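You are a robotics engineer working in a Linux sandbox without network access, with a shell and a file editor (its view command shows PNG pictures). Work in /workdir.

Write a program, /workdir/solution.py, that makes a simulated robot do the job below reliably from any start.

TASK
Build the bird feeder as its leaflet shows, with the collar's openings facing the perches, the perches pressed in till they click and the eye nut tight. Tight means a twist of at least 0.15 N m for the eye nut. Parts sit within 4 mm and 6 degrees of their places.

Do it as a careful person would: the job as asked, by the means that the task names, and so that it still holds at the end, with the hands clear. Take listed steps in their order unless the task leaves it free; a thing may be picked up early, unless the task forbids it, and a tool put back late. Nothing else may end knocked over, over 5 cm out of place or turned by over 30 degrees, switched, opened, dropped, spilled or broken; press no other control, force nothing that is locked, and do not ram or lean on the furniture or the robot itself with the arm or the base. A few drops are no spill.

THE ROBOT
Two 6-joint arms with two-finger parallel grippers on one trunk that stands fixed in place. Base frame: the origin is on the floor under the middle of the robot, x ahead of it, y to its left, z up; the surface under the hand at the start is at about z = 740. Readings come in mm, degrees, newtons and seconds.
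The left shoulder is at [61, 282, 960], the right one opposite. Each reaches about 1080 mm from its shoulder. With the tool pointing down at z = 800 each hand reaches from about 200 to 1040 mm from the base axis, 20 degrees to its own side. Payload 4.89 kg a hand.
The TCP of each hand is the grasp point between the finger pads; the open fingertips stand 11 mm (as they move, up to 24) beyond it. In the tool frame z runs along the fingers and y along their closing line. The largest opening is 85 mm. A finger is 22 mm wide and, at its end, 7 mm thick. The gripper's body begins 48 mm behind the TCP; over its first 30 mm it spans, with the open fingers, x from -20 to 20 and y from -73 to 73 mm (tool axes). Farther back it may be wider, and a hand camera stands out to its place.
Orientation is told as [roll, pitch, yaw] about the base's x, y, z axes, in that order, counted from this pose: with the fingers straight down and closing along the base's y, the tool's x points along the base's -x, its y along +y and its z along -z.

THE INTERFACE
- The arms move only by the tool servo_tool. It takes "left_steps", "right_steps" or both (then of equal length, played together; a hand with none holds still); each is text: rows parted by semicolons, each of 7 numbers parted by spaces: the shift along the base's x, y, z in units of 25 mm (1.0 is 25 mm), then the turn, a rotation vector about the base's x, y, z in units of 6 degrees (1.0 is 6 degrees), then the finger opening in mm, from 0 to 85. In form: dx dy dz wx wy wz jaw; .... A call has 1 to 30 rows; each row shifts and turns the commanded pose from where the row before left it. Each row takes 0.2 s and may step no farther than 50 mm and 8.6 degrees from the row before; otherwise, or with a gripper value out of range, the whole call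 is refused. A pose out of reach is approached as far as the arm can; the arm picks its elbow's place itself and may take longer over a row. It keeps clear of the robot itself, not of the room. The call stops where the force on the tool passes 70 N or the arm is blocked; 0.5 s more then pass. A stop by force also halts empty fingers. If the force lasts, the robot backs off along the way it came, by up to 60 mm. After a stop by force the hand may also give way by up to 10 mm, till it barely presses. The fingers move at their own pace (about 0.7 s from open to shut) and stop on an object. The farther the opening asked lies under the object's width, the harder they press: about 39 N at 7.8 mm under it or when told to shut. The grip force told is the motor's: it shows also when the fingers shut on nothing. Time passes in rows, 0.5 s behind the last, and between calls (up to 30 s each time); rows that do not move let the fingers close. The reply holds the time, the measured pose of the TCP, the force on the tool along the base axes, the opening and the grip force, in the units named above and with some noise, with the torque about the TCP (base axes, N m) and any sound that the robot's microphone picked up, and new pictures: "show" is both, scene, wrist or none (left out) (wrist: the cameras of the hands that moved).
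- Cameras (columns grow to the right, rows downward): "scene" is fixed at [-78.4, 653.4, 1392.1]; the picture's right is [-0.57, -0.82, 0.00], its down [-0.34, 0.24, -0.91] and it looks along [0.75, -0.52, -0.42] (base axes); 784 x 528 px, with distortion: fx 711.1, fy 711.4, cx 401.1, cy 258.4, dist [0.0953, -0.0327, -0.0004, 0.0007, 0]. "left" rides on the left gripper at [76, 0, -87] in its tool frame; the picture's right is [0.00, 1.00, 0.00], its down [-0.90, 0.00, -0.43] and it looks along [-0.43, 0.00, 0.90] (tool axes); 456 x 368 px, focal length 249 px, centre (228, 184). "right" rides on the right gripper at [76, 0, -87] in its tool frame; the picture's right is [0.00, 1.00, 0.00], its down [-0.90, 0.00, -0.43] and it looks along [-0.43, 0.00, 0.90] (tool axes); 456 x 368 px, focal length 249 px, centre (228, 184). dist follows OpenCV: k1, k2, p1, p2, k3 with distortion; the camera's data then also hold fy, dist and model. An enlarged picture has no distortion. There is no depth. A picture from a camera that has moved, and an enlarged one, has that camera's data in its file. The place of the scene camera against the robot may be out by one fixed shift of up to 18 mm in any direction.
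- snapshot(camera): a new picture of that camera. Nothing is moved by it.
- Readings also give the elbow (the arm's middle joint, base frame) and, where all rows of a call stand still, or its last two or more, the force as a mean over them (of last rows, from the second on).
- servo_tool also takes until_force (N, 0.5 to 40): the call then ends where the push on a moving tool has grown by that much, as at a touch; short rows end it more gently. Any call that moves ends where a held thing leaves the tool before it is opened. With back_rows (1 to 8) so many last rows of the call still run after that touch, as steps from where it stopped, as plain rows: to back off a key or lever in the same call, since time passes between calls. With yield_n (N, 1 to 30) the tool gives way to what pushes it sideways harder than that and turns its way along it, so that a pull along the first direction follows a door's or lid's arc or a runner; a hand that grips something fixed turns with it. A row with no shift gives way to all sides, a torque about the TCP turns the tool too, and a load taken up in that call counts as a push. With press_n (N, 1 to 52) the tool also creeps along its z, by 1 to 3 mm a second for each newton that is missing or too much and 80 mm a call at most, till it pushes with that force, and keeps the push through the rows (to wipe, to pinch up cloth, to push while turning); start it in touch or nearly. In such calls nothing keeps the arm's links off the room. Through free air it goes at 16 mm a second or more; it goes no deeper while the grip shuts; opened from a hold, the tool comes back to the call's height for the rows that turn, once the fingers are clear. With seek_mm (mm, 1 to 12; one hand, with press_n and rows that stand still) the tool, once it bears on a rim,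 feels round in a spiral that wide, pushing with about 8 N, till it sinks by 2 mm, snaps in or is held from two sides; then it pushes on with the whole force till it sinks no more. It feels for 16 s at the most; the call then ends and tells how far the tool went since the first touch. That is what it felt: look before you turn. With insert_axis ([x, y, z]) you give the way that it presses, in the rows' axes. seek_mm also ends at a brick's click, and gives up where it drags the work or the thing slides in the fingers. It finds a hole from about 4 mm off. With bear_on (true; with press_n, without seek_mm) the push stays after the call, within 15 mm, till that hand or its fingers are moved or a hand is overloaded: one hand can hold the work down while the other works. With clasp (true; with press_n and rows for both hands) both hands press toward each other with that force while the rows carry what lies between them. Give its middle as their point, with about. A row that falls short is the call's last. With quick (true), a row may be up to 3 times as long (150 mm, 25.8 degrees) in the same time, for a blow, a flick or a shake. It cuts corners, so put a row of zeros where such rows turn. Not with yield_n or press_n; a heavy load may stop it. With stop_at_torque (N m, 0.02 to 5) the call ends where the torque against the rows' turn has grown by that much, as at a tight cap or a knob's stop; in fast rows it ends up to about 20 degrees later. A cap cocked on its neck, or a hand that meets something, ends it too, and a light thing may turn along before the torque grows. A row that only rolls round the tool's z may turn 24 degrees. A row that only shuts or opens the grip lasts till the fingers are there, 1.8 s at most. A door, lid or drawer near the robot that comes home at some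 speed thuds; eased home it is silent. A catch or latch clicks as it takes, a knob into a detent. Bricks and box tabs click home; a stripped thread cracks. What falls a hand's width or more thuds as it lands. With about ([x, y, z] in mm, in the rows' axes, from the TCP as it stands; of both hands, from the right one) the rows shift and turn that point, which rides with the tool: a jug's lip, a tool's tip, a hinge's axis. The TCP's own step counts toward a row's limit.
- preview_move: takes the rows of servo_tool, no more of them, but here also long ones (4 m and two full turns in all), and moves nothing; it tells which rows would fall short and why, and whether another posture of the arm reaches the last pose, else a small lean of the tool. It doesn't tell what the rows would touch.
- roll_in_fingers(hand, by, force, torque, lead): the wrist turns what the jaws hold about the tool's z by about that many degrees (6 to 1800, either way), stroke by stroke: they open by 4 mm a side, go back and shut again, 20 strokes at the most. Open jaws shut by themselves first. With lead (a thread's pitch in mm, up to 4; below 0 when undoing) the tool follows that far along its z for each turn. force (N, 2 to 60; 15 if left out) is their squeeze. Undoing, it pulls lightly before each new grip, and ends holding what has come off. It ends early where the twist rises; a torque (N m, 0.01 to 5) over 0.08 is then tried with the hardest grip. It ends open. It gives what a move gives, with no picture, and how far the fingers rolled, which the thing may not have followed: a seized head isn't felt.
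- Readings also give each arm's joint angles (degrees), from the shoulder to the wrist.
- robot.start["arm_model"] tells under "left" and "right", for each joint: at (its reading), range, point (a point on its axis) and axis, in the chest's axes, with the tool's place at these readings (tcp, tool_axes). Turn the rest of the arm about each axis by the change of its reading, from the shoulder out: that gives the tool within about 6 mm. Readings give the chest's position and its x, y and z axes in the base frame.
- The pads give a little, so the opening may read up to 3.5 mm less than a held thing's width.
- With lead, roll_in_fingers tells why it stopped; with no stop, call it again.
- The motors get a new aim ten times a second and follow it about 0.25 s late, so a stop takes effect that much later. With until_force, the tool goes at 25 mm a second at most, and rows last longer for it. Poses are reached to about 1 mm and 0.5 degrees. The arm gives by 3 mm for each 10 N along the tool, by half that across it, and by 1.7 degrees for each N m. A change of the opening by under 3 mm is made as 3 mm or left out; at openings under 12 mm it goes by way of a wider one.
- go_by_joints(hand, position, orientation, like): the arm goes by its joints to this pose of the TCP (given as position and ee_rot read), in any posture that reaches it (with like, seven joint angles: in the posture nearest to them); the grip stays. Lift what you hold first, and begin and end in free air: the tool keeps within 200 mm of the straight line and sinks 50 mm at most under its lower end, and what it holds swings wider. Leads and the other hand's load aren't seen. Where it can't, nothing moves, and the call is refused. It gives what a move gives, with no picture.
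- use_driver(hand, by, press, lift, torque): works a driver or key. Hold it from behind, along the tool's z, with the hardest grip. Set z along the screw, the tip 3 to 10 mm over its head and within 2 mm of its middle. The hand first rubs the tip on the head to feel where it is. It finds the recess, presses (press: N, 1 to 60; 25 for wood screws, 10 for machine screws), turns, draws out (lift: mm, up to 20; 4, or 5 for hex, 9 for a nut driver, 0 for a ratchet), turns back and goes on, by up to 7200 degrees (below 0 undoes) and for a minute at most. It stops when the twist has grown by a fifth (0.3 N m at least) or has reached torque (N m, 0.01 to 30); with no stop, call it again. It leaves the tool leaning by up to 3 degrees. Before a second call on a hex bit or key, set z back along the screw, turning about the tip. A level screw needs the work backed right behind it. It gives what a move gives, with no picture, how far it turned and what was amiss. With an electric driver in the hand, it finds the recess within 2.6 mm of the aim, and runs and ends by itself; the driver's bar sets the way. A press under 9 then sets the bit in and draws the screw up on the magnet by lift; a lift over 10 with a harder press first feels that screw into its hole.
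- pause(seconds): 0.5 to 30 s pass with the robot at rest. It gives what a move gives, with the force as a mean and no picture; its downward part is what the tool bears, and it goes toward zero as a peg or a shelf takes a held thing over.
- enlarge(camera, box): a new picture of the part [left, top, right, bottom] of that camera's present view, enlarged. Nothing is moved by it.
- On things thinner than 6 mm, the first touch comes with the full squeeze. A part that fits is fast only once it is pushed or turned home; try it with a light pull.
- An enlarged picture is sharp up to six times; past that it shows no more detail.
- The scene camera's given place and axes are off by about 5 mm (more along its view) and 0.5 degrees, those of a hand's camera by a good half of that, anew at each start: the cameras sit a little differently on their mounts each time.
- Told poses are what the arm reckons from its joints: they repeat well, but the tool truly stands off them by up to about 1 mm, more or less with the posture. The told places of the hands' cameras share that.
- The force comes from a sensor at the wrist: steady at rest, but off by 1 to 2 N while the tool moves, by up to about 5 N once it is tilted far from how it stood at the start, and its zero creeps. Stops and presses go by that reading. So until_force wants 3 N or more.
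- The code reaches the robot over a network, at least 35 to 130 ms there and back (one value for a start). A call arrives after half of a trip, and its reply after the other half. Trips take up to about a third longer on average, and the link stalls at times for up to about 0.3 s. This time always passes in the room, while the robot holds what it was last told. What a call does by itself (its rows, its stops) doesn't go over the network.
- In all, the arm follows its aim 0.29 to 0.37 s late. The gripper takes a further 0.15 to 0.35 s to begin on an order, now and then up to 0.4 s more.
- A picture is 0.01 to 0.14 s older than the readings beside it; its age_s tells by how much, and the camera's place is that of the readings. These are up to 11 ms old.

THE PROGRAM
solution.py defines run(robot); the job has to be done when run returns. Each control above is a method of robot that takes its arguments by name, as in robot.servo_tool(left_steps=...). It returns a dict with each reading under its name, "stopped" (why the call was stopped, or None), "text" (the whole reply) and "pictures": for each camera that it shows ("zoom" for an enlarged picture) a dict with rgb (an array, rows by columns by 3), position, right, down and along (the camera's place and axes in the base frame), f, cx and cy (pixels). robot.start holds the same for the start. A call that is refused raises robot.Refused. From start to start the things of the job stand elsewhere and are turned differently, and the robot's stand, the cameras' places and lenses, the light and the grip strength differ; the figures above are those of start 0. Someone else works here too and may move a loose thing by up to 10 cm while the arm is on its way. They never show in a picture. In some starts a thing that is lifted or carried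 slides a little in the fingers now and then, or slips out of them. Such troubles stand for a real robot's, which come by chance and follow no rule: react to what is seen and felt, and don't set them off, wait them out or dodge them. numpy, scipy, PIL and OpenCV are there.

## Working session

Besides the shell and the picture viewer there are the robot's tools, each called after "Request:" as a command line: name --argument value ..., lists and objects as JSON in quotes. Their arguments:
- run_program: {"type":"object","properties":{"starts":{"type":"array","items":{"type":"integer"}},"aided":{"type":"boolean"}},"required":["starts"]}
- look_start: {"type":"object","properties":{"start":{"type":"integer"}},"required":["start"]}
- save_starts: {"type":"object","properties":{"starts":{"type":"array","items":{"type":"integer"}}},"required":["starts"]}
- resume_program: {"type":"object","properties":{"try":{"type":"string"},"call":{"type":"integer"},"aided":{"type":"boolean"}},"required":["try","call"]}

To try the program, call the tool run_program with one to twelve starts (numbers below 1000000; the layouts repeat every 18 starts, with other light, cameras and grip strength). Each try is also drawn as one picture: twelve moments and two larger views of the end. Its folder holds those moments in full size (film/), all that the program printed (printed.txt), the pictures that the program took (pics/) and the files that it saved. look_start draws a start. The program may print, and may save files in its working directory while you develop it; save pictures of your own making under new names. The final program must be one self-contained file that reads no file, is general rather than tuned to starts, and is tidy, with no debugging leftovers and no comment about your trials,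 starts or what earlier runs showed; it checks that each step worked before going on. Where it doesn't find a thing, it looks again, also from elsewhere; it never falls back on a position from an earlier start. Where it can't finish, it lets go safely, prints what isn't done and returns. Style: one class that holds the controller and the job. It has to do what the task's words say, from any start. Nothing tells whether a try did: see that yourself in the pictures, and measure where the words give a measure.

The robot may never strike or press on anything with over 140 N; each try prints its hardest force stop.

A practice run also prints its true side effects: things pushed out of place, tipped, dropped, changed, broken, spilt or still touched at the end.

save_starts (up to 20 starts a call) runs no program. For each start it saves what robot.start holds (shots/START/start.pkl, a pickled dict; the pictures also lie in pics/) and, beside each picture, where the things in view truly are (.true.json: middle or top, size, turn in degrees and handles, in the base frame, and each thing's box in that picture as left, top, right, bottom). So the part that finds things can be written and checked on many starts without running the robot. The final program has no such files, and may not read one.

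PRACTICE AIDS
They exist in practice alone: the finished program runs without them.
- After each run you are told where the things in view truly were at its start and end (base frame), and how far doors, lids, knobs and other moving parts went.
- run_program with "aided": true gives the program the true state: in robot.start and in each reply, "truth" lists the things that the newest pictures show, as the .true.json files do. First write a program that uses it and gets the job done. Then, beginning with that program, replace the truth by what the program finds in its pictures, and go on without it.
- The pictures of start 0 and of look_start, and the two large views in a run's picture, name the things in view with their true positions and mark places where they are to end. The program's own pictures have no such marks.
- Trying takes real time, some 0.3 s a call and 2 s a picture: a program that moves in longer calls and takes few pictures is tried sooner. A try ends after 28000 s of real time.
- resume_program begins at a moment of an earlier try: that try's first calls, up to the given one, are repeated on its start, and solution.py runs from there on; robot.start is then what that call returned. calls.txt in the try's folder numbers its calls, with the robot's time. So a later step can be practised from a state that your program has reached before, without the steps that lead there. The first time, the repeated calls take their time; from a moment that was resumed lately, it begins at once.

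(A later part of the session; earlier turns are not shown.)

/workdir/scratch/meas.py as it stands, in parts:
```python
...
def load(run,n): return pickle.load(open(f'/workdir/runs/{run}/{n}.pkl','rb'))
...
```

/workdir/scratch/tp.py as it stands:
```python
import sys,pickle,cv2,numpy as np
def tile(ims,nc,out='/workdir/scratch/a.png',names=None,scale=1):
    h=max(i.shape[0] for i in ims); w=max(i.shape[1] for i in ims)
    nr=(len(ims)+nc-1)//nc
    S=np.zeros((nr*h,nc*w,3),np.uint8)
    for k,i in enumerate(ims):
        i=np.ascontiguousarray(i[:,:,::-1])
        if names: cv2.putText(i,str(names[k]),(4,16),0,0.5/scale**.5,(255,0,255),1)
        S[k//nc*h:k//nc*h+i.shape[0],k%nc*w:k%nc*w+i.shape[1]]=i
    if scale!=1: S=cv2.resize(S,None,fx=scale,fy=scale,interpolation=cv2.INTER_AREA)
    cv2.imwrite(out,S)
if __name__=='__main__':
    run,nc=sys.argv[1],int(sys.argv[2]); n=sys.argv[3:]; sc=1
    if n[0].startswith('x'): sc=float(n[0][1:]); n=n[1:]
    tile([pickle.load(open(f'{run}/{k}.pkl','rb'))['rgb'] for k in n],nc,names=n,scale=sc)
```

View /workdir/scratch/a.png

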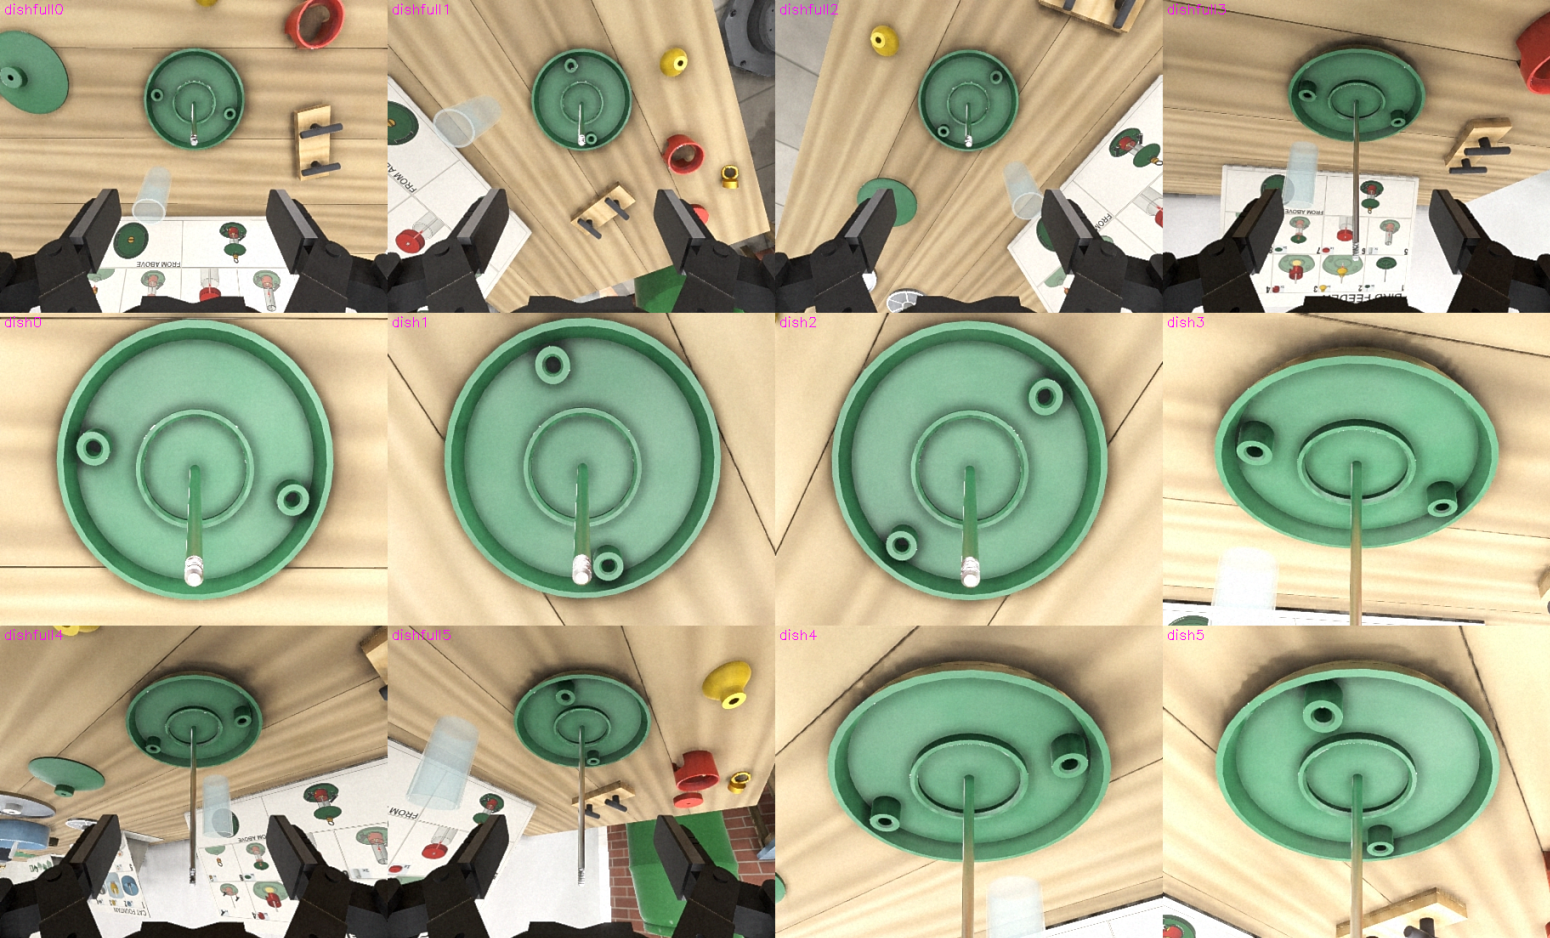

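```bash
cd /workdir && python3 scratch/tp.py runs/006_start1 4 x0.8 cone_pre cone_grip cone_hoverfull cone_hover collar_pre collar_grip collar_hoverfull collar_hover perch_pre perch_grip perch_hoverfull perch_hover tube_grip tube_hoverfull top_hoverfull roof_hoverfull && cp scratch/a.png scratch/b.png && python3 - <<'E'
import sys,pickle
sys.path.insert(0,'/workdir/scratch')
from tp import tile
L=lambda r,n:pickle.load(open(f'/workdir/runs/{r}_start1/{n}.pkl','rb'))['rgb']
N=[('005','nut0'),('005','nut1'),('005','nut2'),('009','nut_pre'),('009','nut_grip'),('009','flip'),('009','stand0'),('009','stand1'),('005','collar0'),('005','collar1'),('005','collar2'),('005','tube0')]
tile([L(*n) for n in N],4,names=[n[1] for n in N],scale=0.8)
E
```

```text
(no output)
```

View /workdir/scratch/b.png

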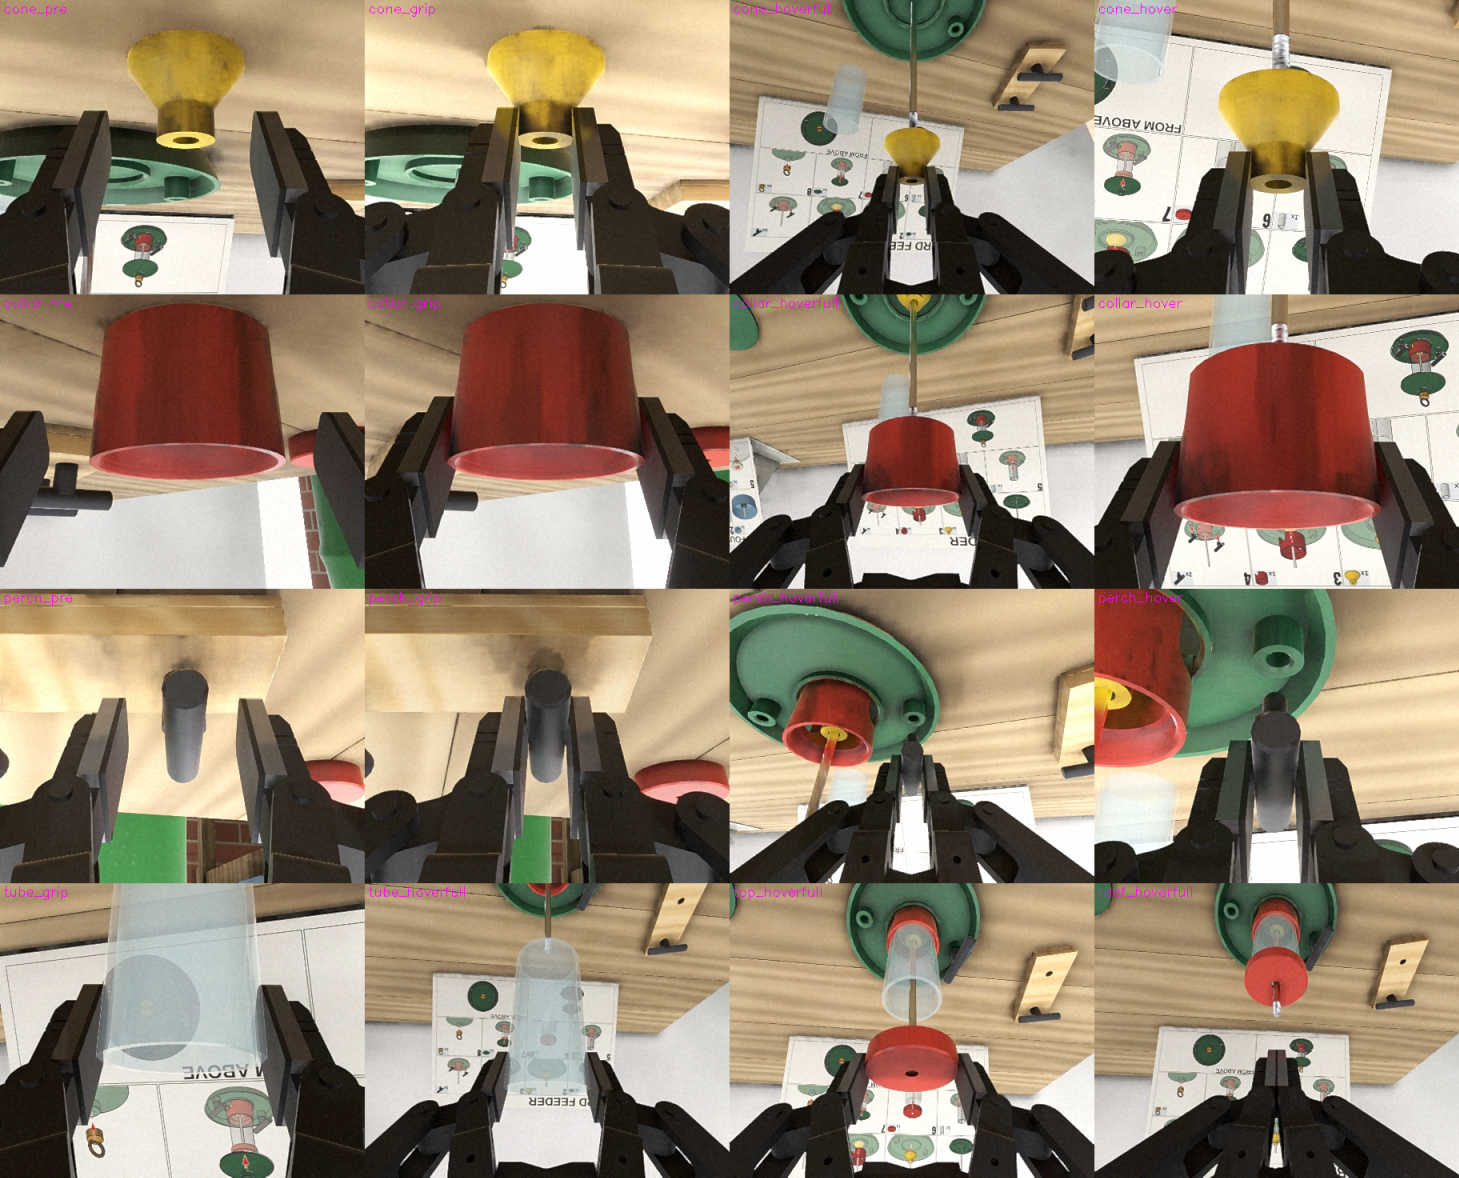

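View /workdir/scratch/a.png

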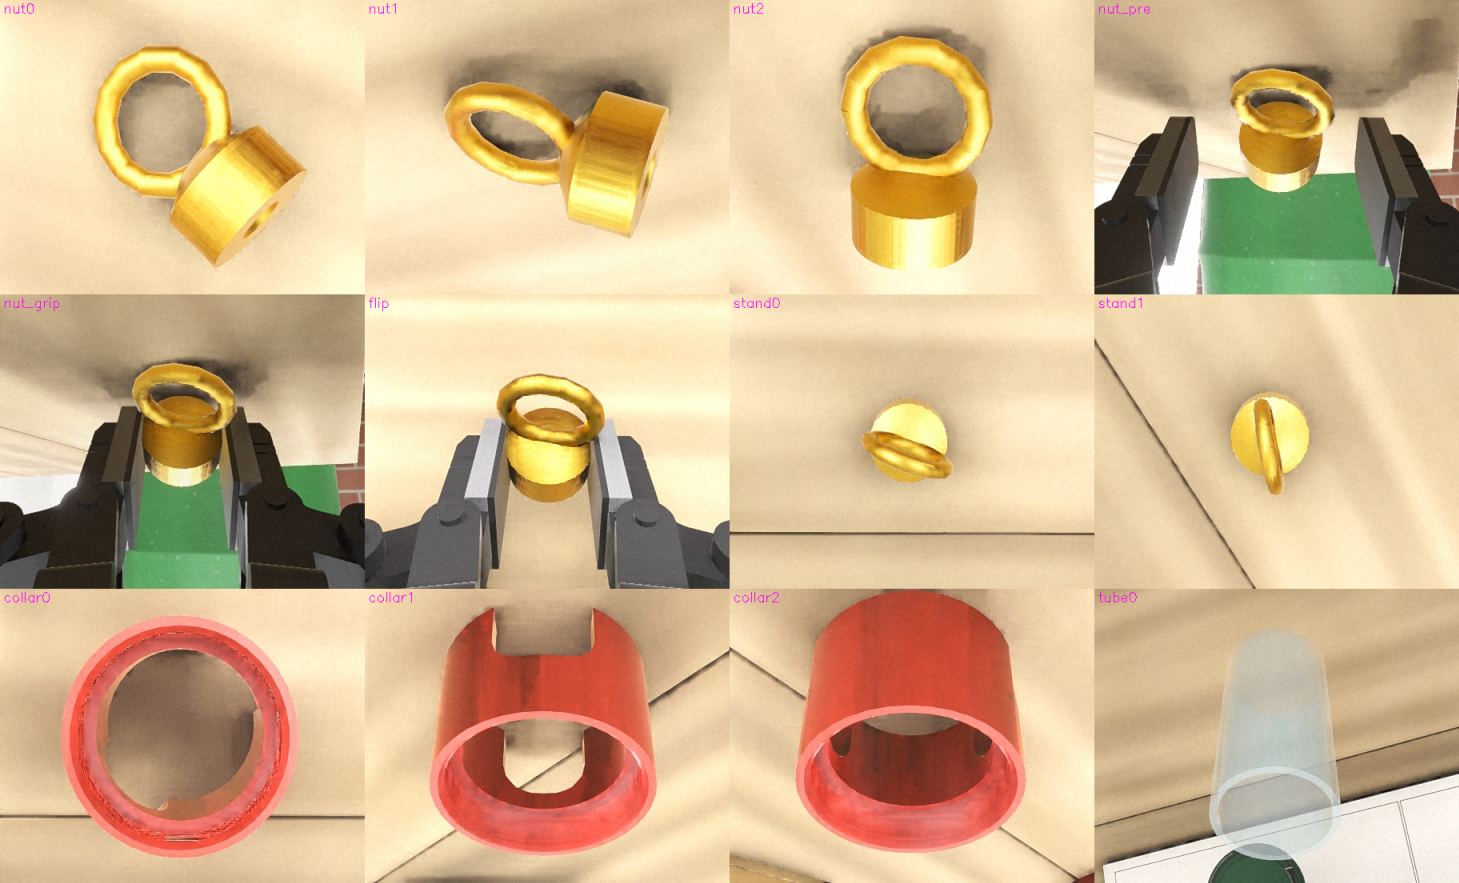

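```bash
cd /workdir && python3 - <<'E'
import pickle,numpy as np,cv2
np.set_printoptions(precision=1,suppress=True,linewidth=200)
for s in (0,5,11):
    st=pickle.load(open(f'shots/{s}/start.pkl','rb'))
    for h in('left','right'):
        m=st['arm_model'][h]; P=np.array(m['point']); A=np.array(m['axis']); n=A[1]; t=np.array(m['tcp'])
        print(s,h,m['at'],'lat',(P-P[0])@n,round((t-P[0])@n,1),'n',n*100,'tool',round(float((t-P[5])@np.array(m['tool_axes'])[2]),1),st[h+'_position'],st[h+'_ee_rot'],st['chest position'])
print(m['range'],st['arm_model']['left']['range'])
for s in range(18):
    st=pickle.load(open(f'shots/{s}/start.pkl','rb')); o=[]
    for h in('left','right'):
        im=cv2.GaussianBlur(st['pictures'][h]['rgb'].astype(np.float32),(0,0),1); L=np.log(im+12); u=L[...,0]-L[...,1]; v=L[...,1]-L[...,2]
        w=(v>0.12)&(v<0.6)&(u>-0.05)&(u<0.35)&(im[...,1]>90)
        o.append('%s n%.2f u%.2f v%.2f G%3d f%.0f'%(h[0],w.mean(),np.median(u[w]),np.median(v[w]),np.median(im[...,1][w]),st['pictures'][h]['f']))
    print(s,*o,np.round(st['left_position']),np.round(st['right_position']))
E
tail -n 45 runs/012_start1/printed.txt | cut -c1-220
```

```text
0 left [-0.42, 1.44, 0.0, 100.73, 102.14, 89.99, -0.41] lat [   0.  -138.  -138.    -7.    -6.9 -133.9 -134. ] -134.1 n [ -0.7 100.    0. ] tool 242.1 [554.8, 289.6, 1060.3] [0.0, 0.0, 0.0] [0.0, 0.0, 960.1]
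0 right [5.37, 21.24, 0.0, 85.13, 106.38, 90.01, 5.32] lat [  0.  138.  138.    7.    7.  134.1 134. ] 134.0 n [-9.4 99.6  0. ] tool 242.1 [674.8, -227.4, 1003.6] [0.0, 0.0, 0.0] [0.0, 0.0, 960.1]
5 left [-0.5, 1.42, 0.0, 98.03, 99.46, 90.0, -0.49] lat [   0.  -138.  -138.    -7.    -7.  -134.  -133.9] -133.9 n [ -0.9 100.    0. ] tool 242.0 [558.3, 290.5, 1078.5] [0.0, 0.0, 0.0] [0.2, 0.0, 960.0]
5 right [6.6, 17.97, 0.0, 84.68, 102.58, 90.07, 6.54] lat [  0.  138.  138.    7.    7.  134.  133.9] 133.7 n [-11.5  99.3   0. ] tool 242.0 [653.9, -216.6, 1036.3] [-0.1, 0.1, 0.1] [0.2, 0.0, 960.0]
11 left [10.64, 4.07, 0.0, 105.97, 109.98, 90.02, 10.66] lat [   0. -138. -138.   -7.   -7. -134. -134.] -133.9 n [18.5 98.3  0. ] tool 242.0 [524.9, 196.4, 1007.5] [0.0, 0.1, 0.0] [-0.2, -0.2, 959.8]
11 right [2.35, 17.82, 0.0, 85.18, 102.94, 90.0, 2.29] lat [  0. 138. 138.   7.   7. 134. 134.] 134.0 n [-4.1 99.9  0. ] tool 242.1 [665.8, -260.8, 1034.3] [0.0, 0.1, 0.1] [-0.2, -0.2, 959.8]
[[-170.0, 170.0], [-95.0, 112.0], [0.0, 0.0], [2.0, 164.0], [-66.0, 273.0], [-170.0, 170.0], [-175.0, 175.0]] [[-170.0, 170.0], [-95.0, 112.0], [0.0, 0.0], [2.0, 164.0], [-66.0, 273.0], [-170.0, 170.0], [-175.0, 175.0]]
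0 l n0.22 u0.11 v0.20 G162 f249 r n0.50 u0.11 v0.21 G172 f249 [ 555.  290. 1060.] [ 675. -227. 1004.]
1 l n0.24 u0.08 v0.21 G216 f249 r n0.58 u0.11 v0.21 G204 f249 [695. 298. 982.] [ 719. -329.  999.]
2 l n0.20 u0.13 v0.24 G151 f249 r n0.33 u0.08 v0.22 G159 f249 [ 557.  300. 1057.] [ 523. -201. 1091.]
3 l n0.27 u0.16 v0.26 G158 f249 r n0.50 u0.12 v0.25 G135 f249 [ 536.  165. 1029.] [ 699. -345. 1048.]
4 l n0.23 u0.11 v0.22 G139 f249 r n0.50 u0.11 v0.23 G139 f249 [ 706.  276. 1007.] [ 690. -377. 1050.]
5 l n0.33 u0.15 v0.26 G149 f249 r n0.52 u0.16 v0.29 G139 f249 [ 558.  290. 1078.] [ 654. -217. 1036.]
6 l n0.21 u0.08 v0.19 G150 f249 r n0.41 u0.07 v0.19 G160 f249 [ 540.  267. 1076.] [ 636. -249. 1033.]
7 l n0.23 u0.13 v0.22 G169 f249 r n0.52 u0.10 v0.22 G151 f249 [ 528.  188. 1045.] [ 686. -328. 1014.]
8 l n0.27 u0.11 v0.20 G222 f249 r n0.35 u0.10 v0.19 G139 f249 [ 552.  252. 1018.] [ 546. -268. 1068.]
9 l n0.25 u0.13 v0.20 G172 f249 r n0.49 u0.09 v0.22 G150 f249 [ 509.  234. 1037.] [ 679. -337. 1015.]
10 l n0.29 u0.06 v0.20 G228 f249 r n0.50 u0.09 v0.22 G213 f249 [591. 240. 988.] [ 689. -387.  985.]
11 l n0.35 u0.10 v0.26 G156 f249 r n0.59 u0.14 v0.29 G163 f249 [ 525.  196. 1008.] [ 666. -261. 1034.]
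12 l n0.20 u0.12 v0.20 G179 f249 r n0.34 u0.10 v0.18 G142 f249 [537. 159. 978.] [ 554. -311. 1050.]
13 l n0.33 u0.10 v0.19 G148 f249 r n0.43 u0.14 v0.22 G147 f249 [ 658.  210. 1006.] [ 657. -285. 1074.]
14 l n0.29 u0.13 v0.24 G189 f249 r n0.36 u0.15 v0.24 G141 f249 [ 565.  289. 1019.] [ 570. -243. 1060.]
15 l n0.26 u0.17 v0.27 G167 f249 r n0.34 u0.13 v0.26 G134 f249 [ 652.  298. 1068.] [ 536. -328. 1071.]
16 l n0.24 u0.10 v0.19 G160 f249 r n0.48 u0.09 v0.25 G160 f249 [ 618.  267. 1009.] [ 652. -212. 1019.]
17 l n0.22 u0.09 v0.23 G206 f249 r n0.38 u0.12 v0.24 G198 f249 [ 632.  306. 1002.] [ 520. -209. 1029.]
   TRUE eye nut [706.0, -415.0, 749.0] -95.0 109 [728.0, 770.0]
open t 540.3 [837.1, -224.9, 922.5] [0.1, -0.1, -84.9] F [-0.5, 0.4, -0.5] T [-0.06, -0.06, 0.01] gap 42.0 0.1 q7 89.4  
regrip t 546.6 [836.9, -225.1, 918.9] [0.1, -0.1, 95.2] F [-0.6, 0.2, 3.1] T [-0.03, -0.08, 0.0] gap 26.8 30.6 q7 -90.8  
pressed t 548.2 [837.1, -225.1, 918.8] [0.1, -0.1, 95.2] F [-1.5, -0.4, 8.8] T [0.0, 0.02, 0.01] gap 26.8 30.6 q7 -90.8  
turn5 t 554.6 [837.1, -225.6, 918.8] [-0.1, -0.3, -84.8] F [-1.4, 0.2, 10.0] T [0.0, 0.1, 0.07] gap 26.8 30.8 q7 89.3  
   TRUE feeder dish [837.0, -224.0, 829.0] -104.0 0 [740.0, 918.0]
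   TRUE eye nut [706.0, -415.0, 749.0] -95.0 109 [728.0, 770.0]
open t 557.2 [837.1, -225.6, 918.9] [-0.1, -0.3, -85.0] F [-0.1, 0.4, 0.0] T [-0.04, -0.02, 0.0] gap 42.0 0.1 q7 89.5  
regrip t 563.5 [837.2, -224.7, 919.1] [-0.1, -0.3, 95.1] F [-2.1, -0.1, 7.9] T [-0.02, -0.03, 0.0] gap 26.8 30.6 q7 -90.7  
pressed t 565.1 [837.2, -224.7, 919.1] [-0.1, -0.3, 95.1] F [-2.2, -0.5, 7.6] T [0.04, -0.08, 0.0] gap 26.8 30.8 q7 -90.7  
turn6 t 573.5 [837.6, -225.8, 918.9] [0.0, -0.3, -84.8] F [1.1, -0.4, 6.9] T [-0.16, -0.01, 0.05] gap 26.8 30.4 q7 89.3  
   TRUE feeder dish [837.0, -224.0, 829.0] -104.0 0 [740.0, 918.0]
   TRUE eye nut [706.0, -415.0, 749.0] -95.0 109 [728.0, 770.0]
open t 576.3 [837.6, -225.8, 919.0] [0.0, -0.3, -84.9] F [0.1, 0.5, -0.3] T [-0.07, 0.02, 0.01] gap 42.0 0.1 q7 89.4  
regrip t 582.8 [836.8, -224.0, 919.1] [-0.2, -0.3, 94.8] F [-0.6, 0.2, 7.0] T [0.0, 0.06, 0.0] gap 26.8 30.4 q7 -90.4  
pressed t 584.4 [836.9, -223.9, 919.1] [-0.1, -0.3, 94.8] F [-1.2, 0.0, 8.5] T [-0.03, 0.09, 0.0] gap 26.8 30.9 q7 -90.4  
turn7 t 592.4 [837.2, -224.9, 919.0] [0.1, -0.4, -84.7] F [0.8, -0.4, 9.2] T [-0.15, 0.13, 0.07] gap 26.8 31.0 q7 89.3  
   TRUE feeder dish [837.0, -224.0, 829.0] -105.0 0 [740.0, 918.0]
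   TRUE eye nut [706.0, -415.0, 749.0] -95.0 109 [728.0, 770.0]
open t 595.2 [837.2, -225.1, 919.0] [-0.1, -0.4, -84.9] F [0.1, 0.7, 0.0] T [-0.1, 0.0, 0.02] gap 42.5 0.1 q7 89.4  
regrip t 601.3 [837.0, -224.1, 919.1] [-0.1, -0.3, 94.8] F [-1.2, 0.7, 7.9] T [-0.12, 0.17, 0.01] gap 26.8 30.7 q7 -90.4  
more t 603.3 [837.2, -224.3, 919.1] [-0.3, -0.2, 90.1] F [-0.2, -1.4, 16.0] T [-0.05, 0.22, 0.04] gap 26.8 31.2 q7 -85.6  
more t 605.3 [836.9, -224.5, 919.1] [-0.4, -0.1, 85.0] F [-1.0, -2.0, 15.7] T [0.01, 0.11, 0.03] gap 26.8 30.9 q7 -80.6  
more t 607.3 [836.9, -224.6, 919.1] [-0.4, -0.1, 80.1] F [-1.4, -2.5, 16.9] T [-0.13, 0.28, 0.04] gap 26.8 31.0 q7 -75.6  
more t 609.3 [836.9, -224.6, 919.1] [-0.3, -0.2, 75.1] F [-0.2, -0.9, 15.7] T [-0.11, 0.17, 0.04] gap 26.8 30.8 q7 -70.7  
   TRUE feeder dish [837.0, -223.0, 829.0] -105.0 0 [740.0, 918.0]
   TRUE eye nut [706.0, -415.0, 749.0] -95.0 109 [728.0, 770.0]
more t 611.5 [836.8, -224.8, 919.1] [-0.2, -0.2, 70.1] F [-2.9, -1.7, 15.9] T [-0.06, 0.33, 0.03] gap 26.8 30.6 q7 -65.7  
more t 613.6 [836.9, -224.6, 919.0] [-0.1, -0.3, 65.0] F [-2.6, -2.2, 15.9] T [-0.2, 0.03, 0.02] gap 26.8 31.0 q7 -60.6  
more t 615.6 [836.5, -224.7, 919.1] [-0.3, -0.3, 60.0] F [-1.4, -1.6, 17.5] T [0.04, 0.14, 0.04] gap 26.8 30.6 q7 -55.6  
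more t 617.6 [836.7, -224.7, 919.0] [-0.2, -0.4, 55.1] F [-2.8, -0.4, 15.0] T [-0.05, 0.12, 0.04] gap 26.8 30.9 q7 -50.7  
   TRUE feeder dish [837.0, -223.0, 829.0] -105.0 0 [740.0, 918.0]
   TRUE eye nut [706.0, -415.0, 749.0] -95.0 109 [728.0, 770.0]
more t 619.8 [836.7, -224.5, 919.1] [-0.2, -0.2, 50.3] F [-1.4, -0.2, 15.9] T [-0.07, 0.03, 0.02] gap 26.8 31.2 q7 -45.8  
more t 621.8 [836.6, -224.6, 919.0] [-0.2, -0.4, 45.3] F [-1.7, -1.1, 15.7] T [-0.07, 0.1, 0.04] gap 26.8 31.3 q7 -40.8  
more t 623.8 [836.8, -224.6, 919.0] [-0.1, -0.4, 40.2] F [-0.9, -0.4, 15.5] T [-0.18, 0.04, 0.05] gap 26.8 30.9 q7 -35.8  
more t 626.0 [836.9, -224.3, 918.8] [-0.2, -0.2, 35.0] F [-2.4, -1.6, 17.0] T [0.21, 0.16, 0.03] gap 26.8 30.9 q7 -30.5  
   TRUE feeder dish [837.0, -223.0, 829.0] -105.0 0 [740.0, 918.0]
   TRUE eye nut [706.0, -415.0, 749.0] -95.0 109 [728.0, 770.0]
more t 628.1 [836.9, -224.4, 918.8] [-0.2, -0.4, 30.3] F [-1.1, -1.7, 15.8] T [0.04, 0.14, 0.05] gap 26.8 30.3 q7 -25.8  
more t 630.2 [837.2, -224.3, 918.8] [0.0, -0.4, 24.9] F [-2.0, -1.5, 16.9] T [-0.05, -0.06, 0.04] gap 26.8 30.4 q7 -20.4  
more t 632.2 [837.2, -224.1, 918.8] [-0.1, -0.5, 20.0] F [-1.0, -0.7, 16.0] T [-0.11, 0.11, 0.03] gap 26.8 31.1 q7 -15.5  
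more t 634.2 [837.1, -224.1, 918.8] [-0.1, -0.6, 15.1] F [-0.6, 0.6, 17.2] T [-0.05, 0.04, 0.05] gap 26.8 30.5 q7 -10.6  
   TRUE feeder dish [838.0, -223.0, 829.0] -105.0 0 [740.0, 918.0]
   TRUE eye nut [706.0, -415.0, 749.0] -95.0 109 [728.0, 770.0]
```

```bash
cd /workdir && python3 - <<'E'
import sys,pickle
sys.path.insert(0,'/workdir/scratch')
from tp import tile
ims=[];N=[]
for s in (0,2,3,6,7,9,11,12,14,15):
    st=pickle.load(open(f'shots/{s}/start.pkl','rb'))
    for h in('left','right'): ims.append(st['pictures'][h]['rgb']); N.append(f'{s}{h}')
tile(ims,5,names=N,scale=0.66)
E
```

```text
(no output)
```

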